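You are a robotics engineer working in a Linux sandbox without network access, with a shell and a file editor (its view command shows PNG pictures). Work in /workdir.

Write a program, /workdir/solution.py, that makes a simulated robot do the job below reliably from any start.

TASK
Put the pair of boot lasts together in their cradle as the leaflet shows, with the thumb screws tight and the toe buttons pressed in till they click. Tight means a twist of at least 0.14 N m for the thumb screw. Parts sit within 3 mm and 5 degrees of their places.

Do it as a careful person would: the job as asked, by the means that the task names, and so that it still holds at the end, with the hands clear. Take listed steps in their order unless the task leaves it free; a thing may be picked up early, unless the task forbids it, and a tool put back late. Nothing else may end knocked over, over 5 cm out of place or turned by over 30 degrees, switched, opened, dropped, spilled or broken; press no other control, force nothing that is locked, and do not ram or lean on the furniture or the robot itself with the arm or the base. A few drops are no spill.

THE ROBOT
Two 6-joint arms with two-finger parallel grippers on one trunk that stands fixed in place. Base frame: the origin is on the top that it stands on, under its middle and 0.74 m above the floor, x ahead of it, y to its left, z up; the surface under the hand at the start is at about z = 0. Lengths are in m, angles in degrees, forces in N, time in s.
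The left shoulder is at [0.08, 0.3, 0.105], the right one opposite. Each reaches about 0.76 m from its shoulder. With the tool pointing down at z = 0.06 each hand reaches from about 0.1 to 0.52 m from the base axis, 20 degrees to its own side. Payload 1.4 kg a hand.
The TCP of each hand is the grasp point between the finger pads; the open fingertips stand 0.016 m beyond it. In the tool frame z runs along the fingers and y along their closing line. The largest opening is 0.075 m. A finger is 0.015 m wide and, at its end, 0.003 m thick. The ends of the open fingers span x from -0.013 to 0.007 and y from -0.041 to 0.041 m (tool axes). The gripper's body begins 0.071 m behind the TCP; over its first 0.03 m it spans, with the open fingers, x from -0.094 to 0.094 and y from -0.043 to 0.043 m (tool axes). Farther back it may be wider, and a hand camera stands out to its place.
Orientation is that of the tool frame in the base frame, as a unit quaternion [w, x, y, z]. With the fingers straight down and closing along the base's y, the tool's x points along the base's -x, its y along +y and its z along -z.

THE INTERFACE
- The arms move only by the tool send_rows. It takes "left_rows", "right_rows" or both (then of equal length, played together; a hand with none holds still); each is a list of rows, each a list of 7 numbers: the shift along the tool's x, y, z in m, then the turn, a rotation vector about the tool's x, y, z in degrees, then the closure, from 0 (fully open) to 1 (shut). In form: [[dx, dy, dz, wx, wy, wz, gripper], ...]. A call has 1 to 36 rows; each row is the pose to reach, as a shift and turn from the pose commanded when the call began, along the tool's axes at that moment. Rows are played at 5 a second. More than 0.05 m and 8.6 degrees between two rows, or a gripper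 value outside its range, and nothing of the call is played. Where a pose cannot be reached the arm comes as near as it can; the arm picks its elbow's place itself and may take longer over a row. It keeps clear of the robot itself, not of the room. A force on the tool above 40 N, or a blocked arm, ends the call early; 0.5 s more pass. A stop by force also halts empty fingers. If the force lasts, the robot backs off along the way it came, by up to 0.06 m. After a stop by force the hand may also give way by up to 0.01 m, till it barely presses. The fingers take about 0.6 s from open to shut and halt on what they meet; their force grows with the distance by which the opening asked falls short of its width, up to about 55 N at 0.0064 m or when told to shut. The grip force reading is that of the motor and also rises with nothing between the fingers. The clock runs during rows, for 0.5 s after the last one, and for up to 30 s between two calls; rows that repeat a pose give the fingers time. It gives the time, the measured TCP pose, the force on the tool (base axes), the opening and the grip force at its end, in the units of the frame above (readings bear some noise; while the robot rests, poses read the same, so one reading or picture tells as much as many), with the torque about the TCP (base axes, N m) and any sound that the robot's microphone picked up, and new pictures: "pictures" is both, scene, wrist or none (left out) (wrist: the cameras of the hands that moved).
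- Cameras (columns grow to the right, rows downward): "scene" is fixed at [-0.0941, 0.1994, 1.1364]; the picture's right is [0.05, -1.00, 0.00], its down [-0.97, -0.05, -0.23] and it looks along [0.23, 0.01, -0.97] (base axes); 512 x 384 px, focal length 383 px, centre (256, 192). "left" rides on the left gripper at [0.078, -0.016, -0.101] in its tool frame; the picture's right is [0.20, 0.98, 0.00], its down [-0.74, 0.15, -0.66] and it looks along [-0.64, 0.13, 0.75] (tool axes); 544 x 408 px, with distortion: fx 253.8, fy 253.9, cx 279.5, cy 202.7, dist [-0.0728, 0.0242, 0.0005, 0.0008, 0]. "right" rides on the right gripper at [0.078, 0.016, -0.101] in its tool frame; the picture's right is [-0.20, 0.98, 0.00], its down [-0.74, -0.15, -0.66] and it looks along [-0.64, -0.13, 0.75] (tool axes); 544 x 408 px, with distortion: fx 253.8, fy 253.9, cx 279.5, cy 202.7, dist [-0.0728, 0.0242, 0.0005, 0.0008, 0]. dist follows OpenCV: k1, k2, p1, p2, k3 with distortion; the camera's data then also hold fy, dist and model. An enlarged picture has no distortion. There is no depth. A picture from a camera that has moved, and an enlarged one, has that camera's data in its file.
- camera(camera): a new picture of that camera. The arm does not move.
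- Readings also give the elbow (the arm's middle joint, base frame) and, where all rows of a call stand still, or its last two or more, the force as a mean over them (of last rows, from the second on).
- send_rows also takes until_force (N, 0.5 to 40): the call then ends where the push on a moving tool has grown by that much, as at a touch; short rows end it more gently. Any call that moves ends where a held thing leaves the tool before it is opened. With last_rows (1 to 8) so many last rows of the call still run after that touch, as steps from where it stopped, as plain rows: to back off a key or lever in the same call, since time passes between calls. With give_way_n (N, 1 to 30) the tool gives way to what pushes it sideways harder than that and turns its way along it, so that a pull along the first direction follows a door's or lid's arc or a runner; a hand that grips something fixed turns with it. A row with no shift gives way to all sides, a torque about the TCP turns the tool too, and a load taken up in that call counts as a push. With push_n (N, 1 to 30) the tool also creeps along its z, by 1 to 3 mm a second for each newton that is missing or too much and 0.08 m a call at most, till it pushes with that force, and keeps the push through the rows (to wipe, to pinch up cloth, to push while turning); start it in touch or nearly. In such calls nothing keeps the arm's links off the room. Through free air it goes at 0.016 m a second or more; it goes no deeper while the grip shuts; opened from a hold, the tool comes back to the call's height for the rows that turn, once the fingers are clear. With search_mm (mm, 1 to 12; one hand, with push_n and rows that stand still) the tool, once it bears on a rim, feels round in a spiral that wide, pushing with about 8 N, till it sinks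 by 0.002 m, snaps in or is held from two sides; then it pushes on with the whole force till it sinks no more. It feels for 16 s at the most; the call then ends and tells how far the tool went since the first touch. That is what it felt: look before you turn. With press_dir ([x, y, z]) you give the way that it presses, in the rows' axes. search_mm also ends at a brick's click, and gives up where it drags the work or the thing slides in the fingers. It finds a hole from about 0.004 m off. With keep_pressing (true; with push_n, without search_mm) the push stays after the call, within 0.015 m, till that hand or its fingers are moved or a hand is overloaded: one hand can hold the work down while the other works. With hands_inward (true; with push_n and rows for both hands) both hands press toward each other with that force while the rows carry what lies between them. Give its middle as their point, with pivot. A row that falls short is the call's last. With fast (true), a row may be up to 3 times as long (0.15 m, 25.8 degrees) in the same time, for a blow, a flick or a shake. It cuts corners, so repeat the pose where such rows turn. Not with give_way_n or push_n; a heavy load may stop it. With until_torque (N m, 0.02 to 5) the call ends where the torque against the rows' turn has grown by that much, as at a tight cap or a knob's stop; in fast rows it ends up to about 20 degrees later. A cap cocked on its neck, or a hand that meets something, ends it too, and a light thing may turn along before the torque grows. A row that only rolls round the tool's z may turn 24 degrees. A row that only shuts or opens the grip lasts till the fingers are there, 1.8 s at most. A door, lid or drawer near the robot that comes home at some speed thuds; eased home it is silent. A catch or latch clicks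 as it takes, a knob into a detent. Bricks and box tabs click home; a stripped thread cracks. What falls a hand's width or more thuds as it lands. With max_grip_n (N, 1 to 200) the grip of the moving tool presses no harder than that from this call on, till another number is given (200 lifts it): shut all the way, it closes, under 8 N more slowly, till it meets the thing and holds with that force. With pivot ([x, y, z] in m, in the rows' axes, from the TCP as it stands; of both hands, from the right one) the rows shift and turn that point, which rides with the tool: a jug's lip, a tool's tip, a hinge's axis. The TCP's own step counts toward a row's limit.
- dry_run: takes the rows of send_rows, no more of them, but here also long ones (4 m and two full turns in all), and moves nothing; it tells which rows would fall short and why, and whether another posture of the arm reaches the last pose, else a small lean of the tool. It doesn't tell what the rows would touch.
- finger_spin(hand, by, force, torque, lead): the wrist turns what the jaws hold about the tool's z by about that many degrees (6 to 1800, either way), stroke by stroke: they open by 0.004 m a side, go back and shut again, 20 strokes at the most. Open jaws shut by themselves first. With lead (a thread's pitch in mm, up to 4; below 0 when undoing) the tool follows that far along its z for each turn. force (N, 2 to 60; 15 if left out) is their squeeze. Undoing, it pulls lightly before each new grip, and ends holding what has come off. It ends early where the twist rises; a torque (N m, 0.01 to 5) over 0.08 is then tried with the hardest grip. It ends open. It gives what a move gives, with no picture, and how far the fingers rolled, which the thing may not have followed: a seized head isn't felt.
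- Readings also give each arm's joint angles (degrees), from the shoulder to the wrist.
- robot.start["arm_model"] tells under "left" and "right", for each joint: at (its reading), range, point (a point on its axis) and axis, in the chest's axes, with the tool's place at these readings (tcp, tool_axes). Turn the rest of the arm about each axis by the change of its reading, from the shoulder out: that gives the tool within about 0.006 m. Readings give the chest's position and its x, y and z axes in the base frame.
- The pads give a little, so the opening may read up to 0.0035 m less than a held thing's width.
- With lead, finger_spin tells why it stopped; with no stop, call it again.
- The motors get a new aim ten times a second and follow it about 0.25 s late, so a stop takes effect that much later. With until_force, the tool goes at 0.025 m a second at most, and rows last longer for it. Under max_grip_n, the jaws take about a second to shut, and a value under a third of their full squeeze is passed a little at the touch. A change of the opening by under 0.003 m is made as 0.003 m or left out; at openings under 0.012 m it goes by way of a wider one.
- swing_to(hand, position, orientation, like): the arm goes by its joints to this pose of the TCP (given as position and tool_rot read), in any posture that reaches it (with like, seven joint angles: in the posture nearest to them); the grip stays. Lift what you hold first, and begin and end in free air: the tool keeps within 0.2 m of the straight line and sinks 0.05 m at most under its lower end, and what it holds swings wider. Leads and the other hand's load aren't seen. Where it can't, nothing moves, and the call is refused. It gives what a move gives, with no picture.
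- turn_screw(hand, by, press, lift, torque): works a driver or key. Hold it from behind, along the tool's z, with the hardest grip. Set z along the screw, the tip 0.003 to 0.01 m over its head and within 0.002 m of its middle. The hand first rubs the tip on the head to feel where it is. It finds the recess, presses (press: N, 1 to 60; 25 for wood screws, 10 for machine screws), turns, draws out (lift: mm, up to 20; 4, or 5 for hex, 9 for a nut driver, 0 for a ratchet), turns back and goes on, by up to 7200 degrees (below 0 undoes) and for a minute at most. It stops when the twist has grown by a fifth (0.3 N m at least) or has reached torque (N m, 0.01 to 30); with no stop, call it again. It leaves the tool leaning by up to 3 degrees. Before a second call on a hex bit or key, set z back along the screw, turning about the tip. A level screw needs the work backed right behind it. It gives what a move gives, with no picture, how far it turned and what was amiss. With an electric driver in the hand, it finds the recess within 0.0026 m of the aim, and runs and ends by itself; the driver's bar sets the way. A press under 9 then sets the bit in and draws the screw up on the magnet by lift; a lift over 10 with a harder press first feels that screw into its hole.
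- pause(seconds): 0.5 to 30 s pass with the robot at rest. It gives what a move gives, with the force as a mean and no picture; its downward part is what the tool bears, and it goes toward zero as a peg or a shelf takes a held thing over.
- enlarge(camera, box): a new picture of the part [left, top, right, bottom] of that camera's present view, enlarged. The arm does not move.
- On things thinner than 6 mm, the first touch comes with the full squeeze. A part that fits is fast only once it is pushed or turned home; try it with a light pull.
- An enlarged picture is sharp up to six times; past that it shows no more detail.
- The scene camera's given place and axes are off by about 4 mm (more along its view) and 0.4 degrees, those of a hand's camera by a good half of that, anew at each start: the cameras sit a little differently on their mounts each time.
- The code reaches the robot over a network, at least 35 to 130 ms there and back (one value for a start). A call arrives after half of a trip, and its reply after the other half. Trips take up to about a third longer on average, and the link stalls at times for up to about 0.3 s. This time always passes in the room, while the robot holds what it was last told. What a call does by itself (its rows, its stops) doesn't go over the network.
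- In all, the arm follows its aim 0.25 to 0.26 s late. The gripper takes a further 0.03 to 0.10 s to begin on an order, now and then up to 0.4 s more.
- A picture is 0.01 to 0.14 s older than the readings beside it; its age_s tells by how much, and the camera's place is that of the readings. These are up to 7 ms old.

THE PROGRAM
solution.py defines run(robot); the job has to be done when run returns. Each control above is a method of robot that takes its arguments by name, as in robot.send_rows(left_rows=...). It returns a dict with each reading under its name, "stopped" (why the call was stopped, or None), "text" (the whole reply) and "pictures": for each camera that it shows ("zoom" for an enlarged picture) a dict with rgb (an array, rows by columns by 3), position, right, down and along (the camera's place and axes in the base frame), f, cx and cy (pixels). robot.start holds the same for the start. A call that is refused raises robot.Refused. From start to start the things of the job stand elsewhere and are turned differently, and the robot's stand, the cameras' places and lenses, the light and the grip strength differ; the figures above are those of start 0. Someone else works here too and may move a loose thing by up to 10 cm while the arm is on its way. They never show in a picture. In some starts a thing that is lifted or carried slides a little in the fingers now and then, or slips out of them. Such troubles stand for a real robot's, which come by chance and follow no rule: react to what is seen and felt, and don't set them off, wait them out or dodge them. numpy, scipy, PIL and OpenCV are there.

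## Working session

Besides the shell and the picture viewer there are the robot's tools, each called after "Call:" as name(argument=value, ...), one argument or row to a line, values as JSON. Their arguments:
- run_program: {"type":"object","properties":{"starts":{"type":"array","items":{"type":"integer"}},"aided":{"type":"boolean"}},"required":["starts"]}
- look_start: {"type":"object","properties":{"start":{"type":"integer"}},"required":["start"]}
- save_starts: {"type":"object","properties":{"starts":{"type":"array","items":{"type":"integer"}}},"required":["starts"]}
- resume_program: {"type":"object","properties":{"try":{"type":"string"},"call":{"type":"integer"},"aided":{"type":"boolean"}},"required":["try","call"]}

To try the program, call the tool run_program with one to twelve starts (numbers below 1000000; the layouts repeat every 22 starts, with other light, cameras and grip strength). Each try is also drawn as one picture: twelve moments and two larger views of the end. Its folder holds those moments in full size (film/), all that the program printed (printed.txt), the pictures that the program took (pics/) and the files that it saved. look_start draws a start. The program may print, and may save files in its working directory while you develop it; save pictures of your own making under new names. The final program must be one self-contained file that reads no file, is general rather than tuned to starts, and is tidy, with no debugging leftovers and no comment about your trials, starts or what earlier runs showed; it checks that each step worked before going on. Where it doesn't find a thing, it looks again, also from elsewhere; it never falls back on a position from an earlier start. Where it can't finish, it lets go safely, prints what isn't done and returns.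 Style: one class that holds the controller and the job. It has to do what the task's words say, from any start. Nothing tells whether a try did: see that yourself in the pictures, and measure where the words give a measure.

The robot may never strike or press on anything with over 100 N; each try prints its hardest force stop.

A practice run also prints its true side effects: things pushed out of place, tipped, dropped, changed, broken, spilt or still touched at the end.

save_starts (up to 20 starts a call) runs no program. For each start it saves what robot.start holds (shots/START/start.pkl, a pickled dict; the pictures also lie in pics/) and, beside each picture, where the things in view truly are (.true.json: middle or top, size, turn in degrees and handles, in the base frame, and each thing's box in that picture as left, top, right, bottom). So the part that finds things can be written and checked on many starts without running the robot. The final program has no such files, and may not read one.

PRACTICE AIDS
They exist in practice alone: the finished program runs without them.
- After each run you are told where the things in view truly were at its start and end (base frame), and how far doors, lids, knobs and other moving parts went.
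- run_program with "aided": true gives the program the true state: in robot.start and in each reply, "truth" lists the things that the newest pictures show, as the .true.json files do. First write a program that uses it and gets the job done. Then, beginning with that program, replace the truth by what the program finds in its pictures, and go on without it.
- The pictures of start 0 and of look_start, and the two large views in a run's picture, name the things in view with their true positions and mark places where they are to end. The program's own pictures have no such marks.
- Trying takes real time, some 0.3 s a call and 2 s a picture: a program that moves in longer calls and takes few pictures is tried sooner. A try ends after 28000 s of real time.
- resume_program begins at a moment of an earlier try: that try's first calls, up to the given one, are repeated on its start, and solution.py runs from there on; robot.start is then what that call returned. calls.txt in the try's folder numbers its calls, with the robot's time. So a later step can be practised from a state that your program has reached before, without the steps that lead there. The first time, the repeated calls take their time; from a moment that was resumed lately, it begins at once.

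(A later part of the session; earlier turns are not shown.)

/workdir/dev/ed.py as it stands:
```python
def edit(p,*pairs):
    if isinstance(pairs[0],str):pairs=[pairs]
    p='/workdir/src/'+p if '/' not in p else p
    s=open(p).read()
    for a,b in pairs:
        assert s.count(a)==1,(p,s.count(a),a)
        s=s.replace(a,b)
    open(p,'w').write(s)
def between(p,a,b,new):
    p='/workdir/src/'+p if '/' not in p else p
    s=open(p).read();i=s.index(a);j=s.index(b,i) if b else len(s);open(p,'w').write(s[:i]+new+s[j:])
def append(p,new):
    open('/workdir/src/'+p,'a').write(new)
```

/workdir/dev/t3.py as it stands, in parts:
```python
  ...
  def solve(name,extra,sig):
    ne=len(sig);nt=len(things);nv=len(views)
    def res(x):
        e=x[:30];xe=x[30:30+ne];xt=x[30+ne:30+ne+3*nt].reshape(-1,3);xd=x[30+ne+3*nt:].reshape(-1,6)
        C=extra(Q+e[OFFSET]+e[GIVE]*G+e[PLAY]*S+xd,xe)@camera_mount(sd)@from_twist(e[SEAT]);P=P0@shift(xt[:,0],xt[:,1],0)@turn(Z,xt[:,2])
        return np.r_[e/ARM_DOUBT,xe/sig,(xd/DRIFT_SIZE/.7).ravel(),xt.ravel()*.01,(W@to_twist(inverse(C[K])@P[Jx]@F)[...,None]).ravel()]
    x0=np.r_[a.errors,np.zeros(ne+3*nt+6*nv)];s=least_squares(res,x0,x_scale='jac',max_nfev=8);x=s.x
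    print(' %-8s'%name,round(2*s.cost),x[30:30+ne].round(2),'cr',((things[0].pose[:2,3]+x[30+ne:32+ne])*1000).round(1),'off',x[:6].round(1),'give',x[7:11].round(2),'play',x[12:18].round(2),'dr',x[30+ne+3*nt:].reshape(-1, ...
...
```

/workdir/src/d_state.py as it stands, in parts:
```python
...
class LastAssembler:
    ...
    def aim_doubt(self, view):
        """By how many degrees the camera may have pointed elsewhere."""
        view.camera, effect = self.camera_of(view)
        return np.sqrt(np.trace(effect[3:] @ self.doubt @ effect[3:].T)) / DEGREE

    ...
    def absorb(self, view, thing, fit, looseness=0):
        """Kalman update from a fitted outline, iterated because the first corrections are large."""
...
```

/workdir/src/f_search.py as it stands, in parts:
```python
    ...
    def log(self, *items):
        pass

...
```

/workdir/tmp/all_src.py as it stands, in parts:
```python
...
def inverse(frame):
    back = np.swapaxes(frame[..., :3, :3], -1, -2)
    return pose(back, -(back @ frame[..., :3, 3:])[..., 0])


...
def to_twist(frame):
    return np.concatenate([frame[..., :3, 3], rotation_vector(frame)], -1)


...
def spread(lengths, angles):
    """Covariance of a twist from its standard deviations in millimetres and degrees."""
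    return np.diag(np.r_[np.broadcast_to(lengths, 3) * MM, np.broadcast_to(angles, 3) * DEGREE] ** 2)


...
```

```bash
cd /workdir; cat src/f_search.py
```

```text
    # ------------------------------------------------------------------------------- looking

    def photograph(self, source):
        """A new picture; it also tells more of how the table's colour looks to this camera."""
        view = self.view_of(source, self.robot.camera(camera=source.name)['pictures'][source.name])
        places = CELLS[8:68:2, 20:158:2].reshape(-1, 3)
        places = places[(seen_at(view, view.open, places) > 0) & (self.support(places) == 0)]
        if len(places) > 50 and len(source.samples) < 12:
            samples = sample(shades(view), project(view, apply(inverse(view.camera), places))[None])[0]
            source.samples.append(samples[(norm(samples[:, :2] - [0.06, -0.18]) < 0.16) & (samples[:, 2] > 4)])
            samples = np.concatenate(source.samples + [source.table[None]])
            source.table = np.median(samples, 0)
            for width in (0.06, 0.04, 0.03):
                source.table = np.exp(-(norm((samples - source.table)[:, :2]) / width) ** 2) @ np.c_[
                    samples, np.ones(len(samples))]
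                source.table = source.table[:3] / source.table[3]
        return view

    def zoom(self, view, points):
        """An enlarged picture round these points of the room, or None if it would show no more than the view."""
        pixels = project(view, apply(inverse(view.camera), points))
        pixels = pixels[in_picture(view, pixels, 0)]
        if len(pixels) == 0:
            return None
        low, high = pixels.min(0), pixels.max(0)
        half = view.size / 2 * max(1 / 5, np.max((high - low + 24) / view.size))
        if half[0] > 0.4 * view.size[0]:
            return None
        middle = np.clip((low + high) / 2, half, view.size - half)
        box = np.r_[np.ceil(middle - half), np.floor(middle + half)].astype(int).tolist()
        reply = self.robot.enlarge(camera=view.source.name, box=box)
        return self.view_of(view.source, reply['pictures']['zoom'])

    def showing(self, view, thing, place):
        """Shares of a thing's telling surface that show its own colour and the ground's; zeros if it is hidden."""
        points = thing.shape.points
        if thing.kind == 'screw' or thing.kind == 'thimble' and (view.camera @ place)[2, 2] > 0.5:
            points = points[points[:, 2] > (-5 if thing.kind == 'screw' else 3.5) * MM]
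        points = apply(place, points[::1 + len(points) // 250])
        shown = in_picture(view, project(view, points)) & ~hidden(points, self.blockers(view, thing, place))
        if shown.mean() < (0.1 if thing.kind not in PROFILES else 0.3):
            return 0, 0
        points = apply(view.camera, points[shown])
        own = tint(view, 'grey' if thing.kind == 'thimble' else thing.colour)
        return seen_at(view, own, points).mean(), seen_at(view, ground(view), points).mean()

    def convincing(self, view, thing, fit):
        if fit is None or fit.share < 0.4 or fit.matched.sum() < 14:
            return False
        own, bare = self.showing(view, thing, fit.place)
        return bare < 0.5 or own > 0.2 if thing.kind == 'thimble' else own > 0.5 or thing.kind == 'cradle'

    def track(self, view, things):
        """Follow things in a view, the largest first, and give up those that have left their place."""
        seen = []
        for thing in sorted(things, key=lambda thing: -len(thing.shape.points)):
            fit = self.measure(view, thing)
            if self.convincing(view, thing, fit):
                self.absorb(view, thing, fit)
                seen.append(thing.name)
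            elif fit and thing.holder is None and (thing.kind in BLOCKS or thing.kind in PROFILES and not thing.seated):
                if self.aim_doubt(view) < 1 and self.showing(view, thing, self.expect(view, thing)[0])[1] > 0.7:
                    self.lose(thing)
        return seen

    def register(self, view):
        """Fit the cradle and the blocks in it, or else round it, as one thing: this finds an aim that is far off."""
        blocks, edges = [part for part in self.known() if part.kind in BLOCKS and part.holder is None], []
        seated = [part for part in blocks if part.seated]
        for thing in [self.cradle] + (seated or blocks) if blocks and view.source is not self.scene else []:
            place, local = self.expect(view, thing)[0], inverse(self.cradle.pose) @ thing.pose
            points, directions = outline(view, thing, place, self.blockers(view, thing, place))
            edges += list(zip(apply(local, points), directions @ local[:3, :3].T))
        if len(edges) < 200:
            return
        work = Record(kind='work', colour='work', edges=np.array(edges))
        place, effect = self.expect(view, self.cradle)
        doubt, best = effect @ self.doubt @ effect.T, None
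        for lengths, angles in ((1, 0.3), (4, 1.2), (8, 2.5)):
            fit = fit_edges(view, work, place, 1.5 * doubt + spread(lengths, angles), None)
            if fit and (best is None or fit.share > best.share + 0.05):
                best = fit
            if best and best.share > GOOD_SHARE or view.camera[2, 3] < 0.4 * norm(place[:3, 3]):
                break
        self.log('REG', self.aim_doubt(view), lengths, best and best.share, len(edges))
        if best and best.share > 0.4:
            miss = to_twist(best.place @ inverse(place))
            surprise = miss @ np.linalg.solve(doubt + spread(0.7, 0.2), miss)
            slot = view.source.slot[OFFSET]
            self.doubt[slot, slot] += np.clip(surprise / 15 - 1, 0, 10) * 0.1
            (surprise > 15 or best.share < 0.55) and self.log('reg', lengths, best.share, surprise, to_twist(inverse(place) @ best.place) / np.r_[[MM] * 3, [DEGREE] * 3])
            self.absorb(view, self.cradle, best, spread(0.8, 0.2) if seated else spread(3, 0.7))

    def observe(self, source):
        """Take a picture, follow what is known in it and seek what is not."""
        view = self.photograph(source)
        self.register(view)
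        view.seen = self.track(view, self.known())
        source.sightings += bool(view.seen)
        self.views = self.views[-20:] + [view]
        self.unmapped.append(view)
        if self.cradle.pose is None:
            self.seek_cradle(view)
        elif source is not self.scene:
            self.seek_blocks()
            self.seek_small_parts(view)
            self.tick_off(view)
        self.map_room()
        return view

    # ------------------------------------------------------------------------------- the map of the table

    def support(self, places):
        """Height of the table or the cradle under these places."""
        if self.cradle.pose is None:
            return np.zeros(places.shape[:-1])
        return cradle_heights(apply(inverse(self.cradle.pose), places))

    def map_room(self):
        """Room is clear where a well-aimed picture shows the ground through it, and where known things lie.

        The wall on the left stands where the pictures, the steep ones above all, no longer show table.
        """
        aimed = [self.cradle.pose is not None and self.aim_doubt(view) < 0.9 for view in self.unmapped]
        for view in [view for view, good in zip(self.unmapped, aimed) if good]:
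            fixed = view.source is self.scene
            plate = silhouette(view, apply(inverse(view.camera) @ self.cradle.pose, self.cradle.shape.triangles))
            bare = cv2.medianBlur(np.maximum(tint(view, 'table'), ground(view) & cv2.dilate(plate, np.ones((7, 7)))), 3)
            bare = cv2.erode(bare & view.open, np.ones((7, 7) if fixed else (3, 3)))
            points = layers(ROOM_LEVELS)
            seen, distances = seen_at(view, bare, points) > 0.5, norm(points - view.camera[:3, 3])
            self.clear |= seen & (fixed | (distances < 0.65))
            votes = (3 * seen[0] - seen_at(view, view.open, points[0])) * view.camera[2, 3] / distances[0] ** 2
            self.table_votes += np.sum(votes * (fixed | (distances[0] < 0.65)) * (np.abs(CELLS[..., 0] - 0.22) < 0.24), 0)
            slope = np.linspace(0.03, 0.09, 7)[:, None, None] * [1, 0, LEAFLET_SLOPE] + CELLS[0] * [0, 1, 0]
            self.no_leaflet |= seen_at(view, bare, slope + [self.far + 0.015, 0, 0]).mean(0) > 0.55
        self.unmapped = [view for view, good in zip(self.unmapped, aimed) if not good][-8:]
        for thing in self.known():
            if thing.holder is None:
                self.clear |= footprint(apply(thing.pose, thing.shape.points))
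        self.wall = CELLS[0, self.table_votes > 12, 1].max(initial=0.4) + CELL / 2
        self.clutter = None

    def leaflet_columns(self):
        possible = ~self.no_leaflet & (CELLS[0, :, 1] < self.wall)
        return cv2.morphologyEx(np.uint8(possible), cv2.MORPH_OPEN, np.ones((19, 1)))[:, 0] > 0

    def under_leaflets(self):
        return (CELLS[..., 0] > self.far + 0.02) & self.leaflet_columns() & self.no_leaflet.any()

    def clutter_points(self):
        """Points on what may stand about besides the parts: small things, the sloping leaflets, the back wall."""
        if self.clutter is None:
            filled = np.logical_and.accumulate(~self.clear)
            inner = np.stack([cv2.erode(layer.astype(np.uint8), np.ones((3, 3))) > 0 for layer in filled])
            inner &= np.r_[filled[1:], filled[:1] & False]
            slopes = grid(np.arange(0, 0.2, 0.008), CELLS[0, self.leaflet_columns(), 1])
            self.clutter = np.r_[layers(ROOM_LEVELS + 4 * MM - self.daring)[filled & ~inner],
                                 np.c_[slopes + [self.far, 0], slopes[:, 0] * LEAFLET_SLOPE],
                                 grid([self.far + 0.28], CELLS[0, ::3, 1], np.arange(0, 0.5, 0.024))]
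        return self.clutter

    # ------------------------------------------------------------------------------- finding things

    def seek_cradle(self, view):
        """The cradle is the large brown rectangle before the robot."""
        points = layers([PLATE_TOP * MM])
        evidence = seen_at(view, tint(view, 'brown') & view.open, points)
        evidence -= seen_at(view, tint(view, 'table') & view.open, points)
        evidence *= (points[..., 0] > -0.03) & (points[..., 0] < 0.6)
        places = grid(np.arange(-0.176, 0.18, CELL), np.arange(-0.144, 0.15, CELL), [0])
        inside = np.all(np.abs(places[:, :2]) < PLATE * MM, 1)
        score, place = next(best_matches(np.float32(evidence), np.where(inside, 1, -0.4) / inside.sum(), places,
                                         range(-24, 25, 3)))[0]
        if score < 0.3:
            return
        doubt = self.aim_doubt(view)
        self.put(self.cradle, place, (10 + 5 * doubt, 10 + 5 * doubt, 0.3), (0.05, 0.05, 3 + doubt))
        if self.track(view, [self.cradle]) or view.source is self.scene:
            self.far = apply(self.cradle.pose, self.cradle.shape.sparse)[:, 0].max()
        else:
            self.cradle.pose = None

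    def missing(self, kinds):
        return [part for part in self.parts if part.pose is None and part.kind in kinds]

    def seek_blocks(self):
        """Match the missing blocks to the room that looks green from every side, and check them by their edges."""
        views = [view for view in self.views if self.missing(BLOCKS) and view.source is not self.scene
                 and self.aim_doubt(view) < 1.5]
        if not views:
            return
        points = layers(BLOCK_LEVELS)
        green, other = np.zeros((2, *points.shape[:-1]), np.float32)
        for view in views:
            covered = [apply(inverse(view.camera) @ self.world_pose(part), part.shape.triangles)
                       for part in self.known() if part.kind in BLOCKS]
            view.usable = view.open & ~silhouette(view, np.concatenate(covered + [np.zeros((0, 3, 3))]))
            view.unexplained = cv2.morphologyEx(np.uint8(tint(view, 'green') & view.usable > 128) * 255, cv2.MORPH_OPEN,
                                                np.ones((5, 5)))
            weight = ramp(norm(points - view.camera[:3, 3]), 0.8, 0.3)
            green += weight * seen_at(view, tint(view, 'green') & view.usable, points)
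            other += weight * seen_at(view, (ground(view) | tint(view, 'pale')) & view.usable, points)
        evidence = (green - 2 * other) / (green + 2 * other + 0.2)
        for part in self.known():
            if part.kind in BLOCKS and part.holder is None:
                evidence[:, footprint(apply(part.pose, part.shape.points))] = -0.5
        for part in self.missing(BLOCKS):
            if part.last_seen is not None and self.seek_fallen(part, views, green - 2 * other):
                return self.seek_blocks()
        for kind, pair in ((kind, self.pair(kind)) for kind in BLOCKS if self.missing([kind])):
            for matches in best_matches(evidence, *block_template(self.missing([kind])[0].shape), range(0, 360, 10)):
                matches = [place for score, place in matches if score > max(0.4, 0.75 * matches[0][0])
                           and self.support(apply(place, pair[0].shape.sparse)).mean() < MM]
                if matches and self.check_block(pair, matches, views):
                    return self.seek_blocks()

    def seek_fallen(self, part, views, greenness):
        """A block that was dropped may lie anyhow: try where the newest view and others show green, and its seat."""
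        points = layers(BLOCK_LEVELS)
        greenness = np.stack([cv2.blur(layer, (4, 4)) for layer in greenness]) * ~self.under_leaflets()
        greenness *= ramp(norm(points - part.last_seen), 0.8, 0.2) * seen_at(views[-1], views[-1].unexplained, points)
        for _ in range(3):
            spot = points.reshape(-1, 3)[greenness.argmax()]
            if greenness.max() > 0.8 and self.check_fallen(part, views, self.outlined(part, views, spot), 4, 0.6):
                return True
            greenness[norm(points[..., :2] - spot[:2]) < 0.08] = 0
        perches = self.seat(part) @ shift(0, 0, 7 * MM) @ turn(Y, -12)
        perches = perches @ from_twist(self.random.normal(size=(4, 6)) * [0.008, 0.008, 0.002, 0.05, 0.05, 0.2])
        near = part.kind == 'instep' and norm((self.seat(part)[:3, 3] - part.last_seen)[:2]) < 0.15
        return near and self.check_fallen(part, views, perches, 7, 0.68)

    def outlined(self, part, views, spot):
        """A few poses, all unlike, in which a block has the outlines that a patch of green shows in several views."""
        planes, places = [[(0, 0, -1, -self.support(spot[None])[0], 1)] * 3], []
        for view in sorted(views, key=lambda view: norm(view.camera[:3, 3] - spot)):
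            patches = np.uint8(cv2.connectedComponents(view.unexplained)[1])
            met = np.round(255 * seen_at(view, patches, spot + grid(*[[-0.015, 0, 0.015]] * 3)))
            patch = np.isin(patches, met[met > 0])
            if len(planes) < 7 and np.sqrt(patch.sum()) * norm(view.camera[:3, 3] - spot) / view.focal > 0.02:
                planes.append(tangent_planes(view, patch, cv2.erode(view.usable, np.ones((13, 13)), borderValue=0)))
        self.log('fallen?', spot, len(planes) - 1)
        for place in fit_planes(part.shape, np.concatenate(planes), self.random) if len(planes) > 2 else []:
            if all(norm(rotation_vector(inverse(place) @ old)) > 20 * DEGREE for old in places):
                places.append(place)
        return places[:4]

    def check_fallen(self, part, views, places, slack, needed):
        """Fit a block near each place in the two views that show most of it; keep the best fit if it convinces."""
        outcomes = []
        for place in places:
            points = apply(place, 0.85 * part.shape.sparse)
            merit = [seen_at(view, view.usable // 4 + view.open // 2, points).mean() ** 3
                     / norm(view.camera[:3, 3] - place[:3, 3]) for view in views]
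            best = [views[i] for i in np.argsort(merit)[-2:]]
            fits = [self.try_at(view, part, place, slack, 1.25 * slack) for view in best]
            if len(fits) == 2 and all(self.convincing(view, part, fit) for view, fit in zip(best, fits)):
                first, second = (apply(view.camera @ fit.place, part.shape.sparse) for view, fit in zip(best, fits))
                self.log('   ', np.array([fit.share for fit in fits]), -place[2, :3], place[:3, 3] / MM, norm(first - second).max() / MM)
                outcomes.append((np.mean([fit.share for fit in fits]) - 6 * norm(first - second).max(), best[1], fits[1]))
        share, view, fit = max(outcomes, key=lambda outcome: outcome[0], default=[0] * 3)
        if share > needed:
            self.put(part, view.camera @ fit.place, (10, 10, 5), 5)
            self.absorb(view, part, fit)
        return share > needed

    def pair(self, kind):
        return [part for part in self.parts if part.kind == kind]

    def check_block(self, pair, matches, views):
        """Fit both mirror forms at the best matches, in the views that show most; keep the one that convinces."""
        tried, outcomes = [], []
        for place in matches:
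            if len(tried) == 5 or any(norm(rotation_vector(inverse(place) @ old)) < 25 * DEGREE for old in tried):
                continue
            tried.append(place)
            points = apply(place, 0.85 * pair[0].shape.sparse)
            shown = np.array([seen_at(view, tint(view, 'green') & view.open, points).mean() for view in views])
            merit = ramp(shown, 0.45, 0.85) / [norm(view.camera[:3, 3] - place[:3, 3]) for view in views]
            best = [views[i] for i in np.argsort(-merit)[:2] if merit[i] > max(1, 0.6 * merit.max())]
            for part in pair if any(view is late for view in best for late in views[-2:]) else []:
                fits = [self.try_at(view, part, place, (5, 5, 0.3), (0.2, 0.2, 7)) for view in best]
                shares = [fit.share if self.convincing(view, part, fit) else 0 for view, fit in zip(best, fits)]
                if max(shares) > 0:
                    chosen = int(np.argmax(shares))
                    outcomes.append((np.mean(shares), part, best[chosen], fits[chosen]))
        outcomes.sort(key=lambda outcome: -outcome[0])
        if not outcomes:
            return False
        self.log(pair[0].kind, [(o[1].name[0], round(float(o[0]), 2)) for o in outcomes])
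        share, part, view, fit = outcomes[0]
        if share < (0.55 if part.last_seen is None else 0.65) or part.holder or part.seated or any(
                rival is not part and other > share - 0.12 for other, rival, *_ in outcomes):
            return False
        if part.pose is not None:
            part.pose = None
            return False
        self.put(part, level(view.camera @ fit.place, 0), (10, 10, 0.2), (0.1, 0.1, 5))
        self.absorb(view, part, fit)
        return True

    def seek_small_parts(self, view):
        """Enlarge each patch that may be a missing small part, and try the part there in each way it can rest."""
        for part in {part.colour: part for part in self.missing(PROFILES) if self.aim_doubt(view) < 1.5}.values():
            for clue in CLUES[part.kind][:1 + self.surveyed]:
                patches = np.uint8(tint(view, clue.tint or part.colour) > 128)
                _, _, stats, middles = cv2.connectedComponentsWithStats(patches)
                for pixel, area in zip(middles[1:], stats[1:, 4]):
                    wanted = [other for other in self.missing(PROFILES) if other.colour == part.colour]
                    spot = at_height(view, pixel, (clue.rests[0][1] + 3) * MM)
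                    distance = norm(spot - view.camera[:3, 3])
                    if (wanted and 0.3 < area * (distance / MM / view.focal) ** 2 / clue.area < 3.3 and distance < 0.55
                            and self.promising(view, part, clue, spot)):
                        close = self.zoom(view, spot + grid(*[[-1, 1]] * 2, [0]) * 1.1 * norm(part.shape.points).max())
                        if not self.check_small_part(close or view, wanted[0], clue, spot):
                            self.dismissed.append((clue, part.colour, spot, distance))

    def promising(self, view, part, clue, spot):
        """Whether a patch is worth a closer look: its surroundings fit, and it is neither known nor dismissed."""
        core, rim, around = (spot + circle(0, 0, 0, size) * MM for size in (2, 8, 16 + clue.area // 300 * 6))
        if seen_at(view, view.open, around).mean() < 0.85 or seen_at(view, ground(view), around).mean() < 0.25:
            return False
        if clue.tint == 'hollow':
            dark, bright = (seen_at(view, view.rgb[..., 1], ring) for ring in (core, rim))
            if np.percentile(dark, 85) > 0.6 * np.percentile(bright, 15) or seen_at(
                    view, tint(view, 'green'), rim).mean() > 0.4:
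                return False
        distance = norm(spot - view.camera[:3, 3])
        tries = sum(1 if distance < 0.75 * far else 1.5 for old, colour, there, far in self.dismissed
                    if old is clue and colour == part.colour and norm(there - spot) < 0.015)
        return tries < 3 and not any(other.colour == part.colour and norm(
            apply(self.world_pose(other), other.shape.sparse)[:, :2] - spot[:2]).min() < 0.012 for other in self.known())

    def resting(self, part, clue, view, pixel):
        """Poses in which a small part may rest with its telling patch on a pixel."""
        for tilt, height in clue.rests:
            spot = at_height(view, pixel, height * MM)
            spot = at_height(view, pixel, height * MM + self.support(spot[None])[0])
            for yaw in range(0, 360, 24) if 0 < tilt < 180 else [0]:
                place = shift(*spot) @ turn(Z, yaw) @ turn(Y, tilt) @ shift(0, 0, clue.rise * MM)
                if part.kind != 'button' and 0 < tilt < 180:
                    length = part.shape.points[:, 2].min() + 0.003
                    head, tip = self.support(apply(place, np.array([[0, 0, 0], [0, 0, length]])))
                    place = place @ turn(Y, (head - tip) / length / DEGREE)
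                yield place

    def proven(self, clue, fit):
        """Whether a fit holds also in the places that tell a small part from things like it."""
        heights = fit.points[:, 2] / MM
        tests = {'hollow': [(heights > 3.5, 0.55)], 'grey': [(heights > -4.5, 0.48), (heights < -7, 0.55)],
                 None: [(heights < -7, 0.35)]}[clue.tint]
        return all(fit.matched[where].sum() >= share * where.sum() for where, share in tests)

    def check_small_part(self, view, part, clue, spot):
        pixel = project(view, apply(inverse(view.camera), spot[None]))[0]
        tried = [(self.try_at(view, part, place, (clue.slack, clue.slack, 2.5), (2, 2, 9)), place)
                 for place in self.resting(part, clue, view, pixel)]
        tried = [(fit, place) for fit, place in tried if self.convincing(view, part, fit) and self.proven(clue, fit)]
        fit, place = max(tried, key=lambda pair: (pair[0].matched - 0.3).sum(), default=(None, None))
        self.log(part.name, clue.tint, spot, fit and round(fit.share, 2), len(tried))
        if fit is None or fit.share < 0.48:
            return False
        even = np.ptp(self.support(apply(place, part.shape.points))) == 0 and place[2, 3] < 0.055
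        self.put(part, place, (15, 15, 0.5 if even else 3), (1, 1, 30) if even else (6, 6, 30))
        self.absorb(view, part, fit)
        return True

    def log(self, *items):
        pass

    # ------------------------------------------------------------------------------- where to look from

    def lookouts(self, arm, room, around=None):
        """Random free postures of an arm with closed fingers; near a place in the room if one is given."""
        q = self.random.uniform([-150, -35, 25, 15, 40, -110], [150, 60, 150, 84, 140, 110], (20000, 6))
        q = q[self.within_limits(arm, q) > 3]
        tools = self.tool(arm, q)
        cameras = tools @ self.mount(arm)
        keep = (cameras[:, 2, 2] < -0.35) & (tools[:, 2, 3] > room.floor + 0.04) & (tools[:, 1, 3] < self.wall)
        if around is not None:
            seen = apply(inverse(cameras), around[None])[:, 0]
            keep &= (seen[:, 2] > 0.7 * norm(seen)) & (seen[:, 1] < 0)
            keep &= norm(seen) <= np.sort(norm(seen[keep]))[:900].max(initial=0)
        q = q[keep][:1500]
        return q[self.gaps(arm, q, room, self.carried(arm, 0.0)).min(1) > 0.025][:500]

    def sight(self, arm, postures, points):
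        """Pixels to the millimetre at which each posture's camera would show each point; 0 where it would not."""
        cameras = self.tool(arm, postures) @ self.mount(arm)
        seen = apply(inverse(cameras), points).astype(np.float32)
        depth = np.maximum(seen[..., 2], 0.02)
        across, down = seen[..., 0] / depth, seen[..., 1] / depth
        shown = (np.abs(across) < 0.9) & (down > -0.68) & (down < np.minimum(0.35, 1.2 * np.abs(across) - 0.3))
        spheres = [(0.06, 0.3 * side, z, 0.045) for side in (1, -1) for z in (0.03, 0.1)]
        spheres += [(-0.27 * z, 0, z, 0.045) for z in (0.03, 0.1, 0.17)]
        spheres += [(*centre, radius) for thing in self.known() if thing.kind in BLOCKS and thing.holder is None
                    for centre, radius in zip(apply(thing.pose, BULK[thing.kind][:, :3]), BULK[thing.kind][:, 3])]
        spheres = np.array(spheres)
        spheres = spheres[np.max(norm(spheres[:, None, :3] - points), 1) > 1.3 * spheres[:, 3]]
        own, radii = self.arm_spheres(arm, postures, np.zeros((0, 4)))
        centres = apply(inverse(cameras), np.concatenate([np.tile(spheres[:, :3], (len(own), 1, 1)), own[:, :3]], 1))
        distance, rays = norm(seen), unit(seen)
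        for centre, radius in zip(np.moveaxis(centres.astype(np.float32), 1, 0), np.r_[spheres[:, 3], radii]):
            along = (rays @ centre[..., None])[..., 0]
            shown &= (along < 0) | (along > distance) | (np.sum(centre ** 2, -1)[:, None] - along ** 2 > radius ** 2)
        steepness = np.clip((cameras[:, None, 2, 3] - points[:, 2]) / distance, 0, 1)
        return shown * 0.254 / distance * np.sqrt(steepness)

    def tick_off(self, view):
        """Places need less searching once a picture has shown them, above all if it showed them bare."""
        shown = ramp(self.sight(view.source, self.true_posture(view.source)[None], PLACES)[0], 0.25, 0.7)
        bare = seen_at(view, cv2.erode(ground(view) & view.open, np.ones((9, 9))), PLACES)
        self.unsearched *= 1 - shown * (0.4 + 0.55 * bare) * (self.aim_doubt(view) < 1.5)

    def scan(self, arm, places, needs, count, enough=lambda: False, around=None):
        """Look at places from up to so many sides, each time from where most of the present needs are met."""
        used = []
        while len(used) < count and not enough():
            self.set_opening(arm, 0.0)
            room = self.room(arm, floor=SAFE_HEIGHT if self.missing(BLOCKS) else 0.05)
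            postures, weights = self.lookouts(arm, room, around), needs()
            wanted = np.flatnonzero(weights > 0.3 * np.quantile(weights, 0.97) * self.random.random(len(weights)))
            if len(wanted) == 0 or len(postures) == 0:
                return
            wanted = self.random.permutation(wanted)[:500]
            gains = ramp(self.sight(arm, postures, places[wanted]), 0.25, 0.75) @ weights[wanted]
            cameras = self.tool(arm, postures) @ self.mount(arm)
            for camera in used:
                gains *= ramp(norm(cameras[:, :3, 3] - camera[:3, 3]) + 0.2 * norm(cameras[:, :3, 2] - camera[:3, 2]),
                              0.04, 0.2)
            order = np.argsort(-gains / (1.5 + np.abs(postures - arm.q) @ JOINT_LEVERS))[:4]
            if gains[order[0]] < 0.03 * weights[wanted].sum() or not any(
                    self.travel(arm, postures[i], room) for i in order):
                return
            used.append(self.observe(arm).camera)

    def employ(self, arm):
        """Get an arm ready to work: the other one is parked, and this one has seen enough to know how it stands."""
        self.park(self.other(arm))
        self.busy = arm
        marks = np.concatenate([apply(thing.pose, thing.shape.sparse[::4]) for thing in self.known()
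                                if thing.holder is None])
        self.scan(arm, marks, lambda: np.ones(len(marks)), 5, lambda: arm.sightings >= 2)

    def find_cradle(self):
        self.observe(self.scene)
        ahead = (np.abs(PLACES[:, :2] - [0.3, 0]) < [0.15, 0.5]).all(1)
        for arm in self.arms:
            self.scan(arm, PLACES, lambda: 1.0 * ahead, 8, lambda: self.cradle.pose is not None)
            self.park(arm)
        return self.cradle.pose is not None

    def search(self, likely, enough, rounds=3):
        """Search the table with either arm till enough is found; likely weighs the places."""
        def needs():
            taken = footprint(np.concatenate([apply(thing.pose, thing.shape.points) for thing in self.known()
                                              if thing.kind in BLOCKS] + [CELLS[0, :1]]))
            taken |= self.under_leaflets()
            return self.unsearched * likely * ~taken[cells_under(PLACES)] * (PLACES[:, 1] < self.wall + 0.06)

        for _ in range(rounds):
            for arm in sorted(self.arms, key=lambda arm: -arm.side * (likely @ PLACES[:, 1])):
                if enough():
                    return
                self.employ(arm)
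                self.scan(arm, PLACES, needs, 12, enough)
            if not enough():
                self.unsearched, likely = np.sqrt(self.unsearched) + 0.1, likely + 0.05
```

```bash
cd /workdir/dev; cat > e.py <<'EOF'
from ed import *
edit('f_search.py',
("""    def convincing(self, view, thing, fit):
        if fit is None or fit.share < 0.4 or fit.matched.sum() < 14:
""",'''    def least_share(self, view):
        """How much of an outline has to match: more while the camera's aim is in doubt."""
        return 0.4 if self.aim_doubt(view) < 1.5 else 0.55

    def convincing(self, view, thing, fit):
        if fit is None or fit.share < self.least_share(view) or fit.matched.sum() < 14:
'''),
("""        self.log('REG', self.aim_doubt(view), lengths, best and best.share, len(edges))
        if best and best.share > 0.4:
            miss = to_twist(best.place @ inverse(place))
            surprise = miss @ np.linalg.solve(doubt + spread(0.7, 0.2), miss)
""","""        if best and best.share > self.least_share(view):
            miss, looseness = to_twist(best.place @ inverse(place)), spread(0.8, 0.2) if seated else spread(3, 0.7)
            surprise = miss @ np.linalg.solve(doubt + looseness, miss)
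"""),
("self.absorb(view, self.cradle, best, spread(0.8, 0.2) if seated else spread(3, 0.7))","self.absorb(view, self.cradle, best, looseness)"))
EOF
python3 e.py; export OMP_NUM_THREADS=1 OPENBLAS_NUM_THREADS=1; ./mk.sh x12.py; cat ../src/d_state.py
```

```text
# ------------------------------------------------------------------------------------------------- the robot's job

COLOURS = {'cradle': 'brown', 'heel': 'green', 'fore': 'green', 'instep': 'green', 'screw': 'brass',
           'thimble': 'steel', 'button': None}

# Patches that give a small part away: their tint, if not the part's own colour, their area, how far the part's origin
# lies above them, and the tilts at which the part can rest, with the patch's height. Lengths are in millimetres.
CLUES = {'screw': [Record(tint=None, area=330, rise=0, slack=1, rests=((82, 11), (180, 6), (0, 62)))],
         'thimble': [Record(tint='hollow', area=65, rise=-4, slack=1, rests=((0, 42),)),
                     Record(tint='grey', area=480, rise=15, slack=3, rests=((84, 9), (180, 19)))],
         'button': [Record(tint=None, area=200, rise=2, slack=1, rests=((90, 7), (180, 8), (0, 11)))]}

# The twist that a screw is given (N m), its thread's pitch (mm) and the forces tried on a button (N).
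TWIST, PITCH, PUSHES = 0.22, 1.0, (14, 19, 25)
EMPTY = 0.003
HOPELESS, DARING = 30, (0.0, 0.012, 0.026)
LEAFLET_SLOPE, BACK_EDGE = 1.46, -0.04
SAFE_HEIGHT = 0.11
PARKED = {'left': np.array([0., -10, 60, 70, 90, 0]), 'right': np.array([20., -10, 60, 70, 90, 0])}

# What is unknown of an arm, with standard deviations: for each joint its offset, its give under one N m, its play
# and a part that drifts as the arm moves; then the twists by which its foot and its camera's seat are off.
OFFSET, GIVE, PLAY, DRIFT, FOOT, SEAT = (slice(6 * i, 6 * i + 6) for i in range(6))
DRIFT_SIZE = np.array([0.12, 0.06, 0.07, 0.1, 0.12, 0.12])
ARM_DOUBT = np.r_[1, 1, 1, 2.5, 2.5, 3, 0.01, 0.1, 0.1, 0.6, 0.6, 0.01, [0.08] * 6, DRIFT_SIZE,
                  np.sqrt(np.diag(spread((1, 1, 2.5), (0.4, 0.6, 0.01)))), np.sqrt(np.diag(spread(2, 0.25)))]
USUAL_ERRORS = np.where(np.arange(36) == PLAY.start, -0.12, 0)

# By how many degrees a joint's command has to lead before the joint slips, and the force that tells of a touch (N).
STICKING, TOUCH = 0.3, 12

# How many degrees an arm keeps from postures in which it has failed, and how far the guard's model may be off.
SHUNNED, GUARD_DOUBT = 8, 6 * MM

# How far the hand goes, roughly, for one degree of each joint.
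JOINT_LEVERS = np.array([0.4, 0.4, 0.35, 0.25, 0.2, 0.13]) * DEGREE


class LastAssembler:
    """Drives the two arms and puts the lasts together."""

    def __init__(self, robot):
        self.robot = robot
        self.random = np.random.default_rng(0)
        self.doubt = np.zeros((0, 0))
        self.scene = Record(name='scene', errors=np.zeros(6), sightings=0,
                            slot=self.new_slot(np.diag(spread(8, 0.4))))
        self.arms = [Record(name=name, side=side, errors=USUAL_ERRORS.copy(), slot=self.new_slot(ARM_DOUBT ** 2),
                            q=None, sense=np.zeros(6), command=None, sag=np.zeros(6), grip=0.0, opening=FULL_OPENING,
                            held=None, hold=None, barred=[], sightings=0) for name, side in SIDES.items()]
        self.busy, self.latched, self.surveyed = self.arms[0], False, False
        self.cradle = self.new_thing('cradle', 'cradle', 0)
        self.parts = [self.new_thing(f'{name} {kind}', kind, side) for kind in ORIGINS for name, side in SIDES.items()]
        for part in self.parts:
            part.holds = [hold_of(part, *sizes) for sizes in HOLDS[part.kind]]
            part.cover = self.pair('instep')[part.side < 0]
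        for source in self.arms + [self.scene]:
            source.table, source.samples = np.array([0.06, -0.18, 4.9]), []
        self.stand = stand_points()
        self.clear = np.zeros((len(ROOM_LEVELS), *CELLS.shape[:2]), bool)
        self.clear[:, CELLS[:, 0, 0] < BACK_EDGE] = True
        self.no_leaflet, self.table_votes = np.zeros(CELLS.shape[1], bool), np.zeros(CELLS.shape[1])
        self.wall, self.far, self.clutter, self.daring = 0.41, 0.4, None, 0.0
        self.views, self.unmapped, self.dismissed = [], [], []
        self.unsearched = np.ones(len(PLACES))
        self.note(robot.start)

    def new_slot(self, variances):
        """Room in the filter for some more unknowns."""
        size = len(self.doubt)
        self.doubt = np.diag(np.r_[np.diag(self.doubt), variances])
        return np.arange(size, len(self.doubt))

    def new_thing(self, name, kind, side):
        return Record(name=name, kind=kind, side=side, pose=None, last_seen=None, holder=None, seated=False, done=False,
                      shape=cradle_shape() if kind == 'cradle' else part_shape(kind, side),
                      colour=COLOURS[kind] or ('red' if side > 0 else 'blue'), slot=self.new_slot(np.ones(6)))

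    # ------------------------------------------------------------------------------- what is where

    def known(self):
        return [thing for thing in [self.cradle] + self.parts if thing.pose is not None]

    def world_pose(self, thing):
        return thing.pose if thing.holder is None else self.tool(thing.holder) @ thing.pose

    def misreading(self, arm, q, sense):
        """By how much the joints truly stand off their readings."""
        errors = arm.errors
        return errors[OFFSET] + errors[GIVE] * weight_torques(arm.side, q) + errors[PLAY] * sense + errors[DRIFT]

    def true_posture(self, arm):
        return arm.q + self.misreading(arm, arm.q, arm.sense)

    def foot(self, arm):
        return shift(*shoulder(arm.side)) @ from_twist(arm.errors[FOOT]) @ shift(*-shoulder(arm.side))

    def tool(self, arm, postures=None):
        """Where the tool truly is, now or in the given true postures."""
        return tool_pose(arm.side, self.true_posture(arm) if postures is None else postures, self.foot(arm))

    def postures(self, arm, tools):
        return posture(arm.side, inverse(self.foot(arm)) @ tools)

    def mount(self, arm):
        return camera_mount(arm.side) @ from_twist(arm.errors[SEAT])

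    def note(self, reply):
        """Take in the readings of a reply; the drifting errors are forgotten as the arms move."""
        for arm in self.arms:
            q = np.delete(np.array(reply[f'{arm.name}_joint angles'], float), 2)
            arm.opening = max(0.0, reply[f'{arm.name}_opening'])
            if arm.q is not None and np.abs(q - arm.q).max() > 0.05:
                moved = q - arm.q
                arm.sense = np.clip(arm.sense + 5 * moved, -1, 1)
                kept = np.exp(-0.1 - norm(moved) / 30 - np.abs(moved) / 15)
                slot = arm.slot[DRIFT]
                arm.errors[DRIFT] *= kept
                self.doubt[slot] *= kept[:, None]
                self.doubt[:, slot] *= kept
                self.doubt[slot, slot] += (1 - kept ** 2) * DRIFT_SIZE ** 2
            arm.q = q
        for sound in re.findall('snap|click|pop', reply.get('heard') or ''):
            self.latched = sound != 'pop'
        return reply

    def put(self, thing, place, lengths, angles, holder=None):
        """Start a thing's estimate anew; its doubts are in millimetres and degrees along its parent's axes."""
        thing.pose, thing.holder = place, holder
        self.doubt[thing.slot] = 0
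        self.doubt[:, thing.slot] = 0
        self.loosen(thing, lengths, angles)

    def loosen(self, thing, lengths, angles):
        axes = twist_map(pose(thing.pose[:3, :3].T))
        axes[5] *= 0.001 if thing.kind in PROFILES else 1
        self.doubt[np.ix_(thing.slot, thing.slot)] += axes @ spread(lengths, angles) @ axes.T

    def loosen_last(self, side, lengths, angles):
        """Allow that all that is seated of a last has shifted together."""
        effect = np.zeros((len(self.doubt), 6))
        for part in self.parts:
            if part.seated and part.side == side:
                effect[part.slot] = twist_map(inverse(part.pose) @ self.last_frame('instep', side) @ shift(0.13, 0, 0))
        self.doubt += effect @ spread(lengths, angles) @ effect.T

    def unsettle(self, part, degrees):
        """Allow that a held part has swung about the line between the finger pads."""
        axes = twist_map(inverse(part.pose) @ shift(0, 0, 8 * MM))
        self.doubt[np.ix_(part.slot, part.slot)] += axes @ spread(0.5, (0.5, degrees, 0.5)) @ axes.T

    def view_of(self, source, picture):
        view = make_view(picture)
        view.source, view.gripper = source, np.zeros((0, 3, 3))
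        if source is not self.scene:
            view.q = posture(source.side, view.reported @ inverse(camera_mount(source.side)))
            view.q = view.q if np.abs(view.q - source.q).max() < 0.6 else source.q
            view.sense, source.q = source.sense, view.q
            view.gripper = apply(inverse(self.mount(source)), gripper_triangles(source.opening))
        view.camera = self.camera_of(view)[0]
        view.open = cv2.erode(255 - silhouette(view, view.gripper), np.ones((7, 7)))
        return view

    def camera_of(self, view):
        """Where the camera truly was, and how the filter's unknowns twist it in its own frame."""
        source, effect = view.source, np.zeros((6, len(self.doubt)))
        effect[:, source.slot[-6:]] = np.eye(6)
        if source is self.scene:
            return view.reported @ from_twist(source.errors), effect
        frames = links(source.side, view.q + self.misreading(source, view.q, view.sense), self.foot(source))
        camera = frames[-1] @ self.mount(source)
        points, axes = joint_lines(source.side, frames)
        joints = twist_map(inverse(camera)) @ np.c_[np.cross(points, axes), axes].T * DEGREE
        for block, factor in ((OFFSET, 1), (GIVE, weight_torques(source.side, view.q)), (PLAY, view.sense), (DRIFT, 1)):
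            effect[:, source.slot[block]] = joints * factor
        effect[:, source.slot[FOOT]] = twist_map(inverse(camera) @ self.foot(source) @ shift(*shoulder(source.side)))
        return camera, effect

    def aim_doubt(self, view):
        """By how many degrees the camera may have pointed elsewhere."""
        view.camera, effect = self.camera_of(view)
        return np.sqrt(np.trace(effect[3:] @ self.doubt @ effect[3:].T)) / DEGREE

    def expect(self, view, thing):
        """A thing's place in the camera's frame, and how the filter's unknowns twist it."""
        camera, effect = self.camera_of(view)
        if thing.holder is view.source:
            place = inverse(self.mount(thing.holder)) @ thing.pose
            effect[:, thing.holder.slot[:-6]] = 0
        else:
            place = inverse(camera) @ self.world_pose(thing)
        effect[:, thing.slot] = -twist_map(place)
        return place, -effect

    def blockers(self, view, thing, place):
        """Triangles, in the camera's frame, of whatever may stand between the camera and a thing."""
        toward, extent = place[:3, 3], norm(thing.shape.sparse).max()
        triangles = [view.gripper]
        for other in self.known():
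            if other is not thing and other is not self.cradle:
                there = inverse(view.camera) @ self.world_pose(other)
                nearest = toward * np.clip(there[:3, 3] @ toward / (toward @ toward), 0, 1)
                if norm(there[:3, 3] - nearest) < extent + norm(other.shape.sparse).max():
                    triangles.append(apply(there, other.shape.triangles))
        return np.concatenate(triangles)

    def absorb(self, view, thing, fit, looseness=0):
        """Kalman update from a fitted outline, iterated because the first corrections are large."""
        own = twist_map(fit.place)
        pixel = norm(fit.place[:3, 3]) / view.focal
        blur = 0.3 * pixel / np.sqrt(np.var(fit.points, 0).sum())
        flaws = own @ (looseness + spread(0.1 + 0.1 * pixel / MM, 0.06 + blur / DEGREE * np.array(
            [1, 1, 1e3 if thing.kind in PROFILES else 0.5]))) @ own.T
        if thing.kind == 'button':
            top = twist_map(fit.place @ shift(0, 0, 4.5 * MM))
            flaws += top @ spread(0, 10) @ top.T
        scaling = 0.3 * blur if thing.kind == 'cradle' else blur + 0.05 * (thing.kind in PROFILES)
        flaws[:3, :3] += np.outer(fit.place[:3, 3], fit.place[:3, 3]) * scaling ** 2
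        softening = np.linalg.inv(np.eye(6) + fit.information @ flaws)
        information, pull = softening @ fit.information, softening @ fit.pull
        done = np.zeros(len(self.doubt))
        for _ in range(3):
            place, effect = self.expect(view, thing)
            cross = self.doubt @ effect.T
            gain = cross @ np.linalg.inv(np.eye(6) + information @ effect @ cross)
            step = gain @ (information @ (to_twist(fit.place @ inverse(place)) + effect @ done) + pull) - done
            done += step
            for source in self.arms + [self.scene]:
                source.errors += step[source.slot]
            for other in self.known():
                other.pose = other.pose @ from_twist(step[other.slot])
            if np.abs(step).max() < 0.2:
                break
        self.doubt -= gain @ information @ cross.T
        self.doubt = (self.doubt + self.doubt.T) / 2
        view.camera = self.camera_of(view)[0]

    def measure(self, view, thing, lengths=0.5, angles=0.4):
        """Fit a thing in a view, allowing that much beyond the filter's doubt; None if too little of it shows."""
        place, effect = self.expect(view, thing)
        if not in_picture(view, project(view, apply(place, thing.shape.sparse))).any():
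            return None
        own = twist_map(place)
        doubt = 1.5 * effect @ self.doubt @ effect.T + own @ spread(lengths, angles) @ own.T
        return fit_edges(view, thing, place, doubt, self.blockers(view, thing, place))

    def try_at(self, view, thing, place, lengths, angles):
        """Fit a thing's shape near a supposed place in the room, whatever is known of the thing itself."""
        camera, effect = self.camera_of(view)
        local, own = inverse(camera) @ place, twist_map(inverse(camera) @ pose(position=place[:3, 3]))
        doubt = effect @ self.doubt @ effect.T + own @ spread(lengths, angles) @ own.T
        return fit_edges(view, thing, local, doubt, self.blockers(view, thing, local))
```

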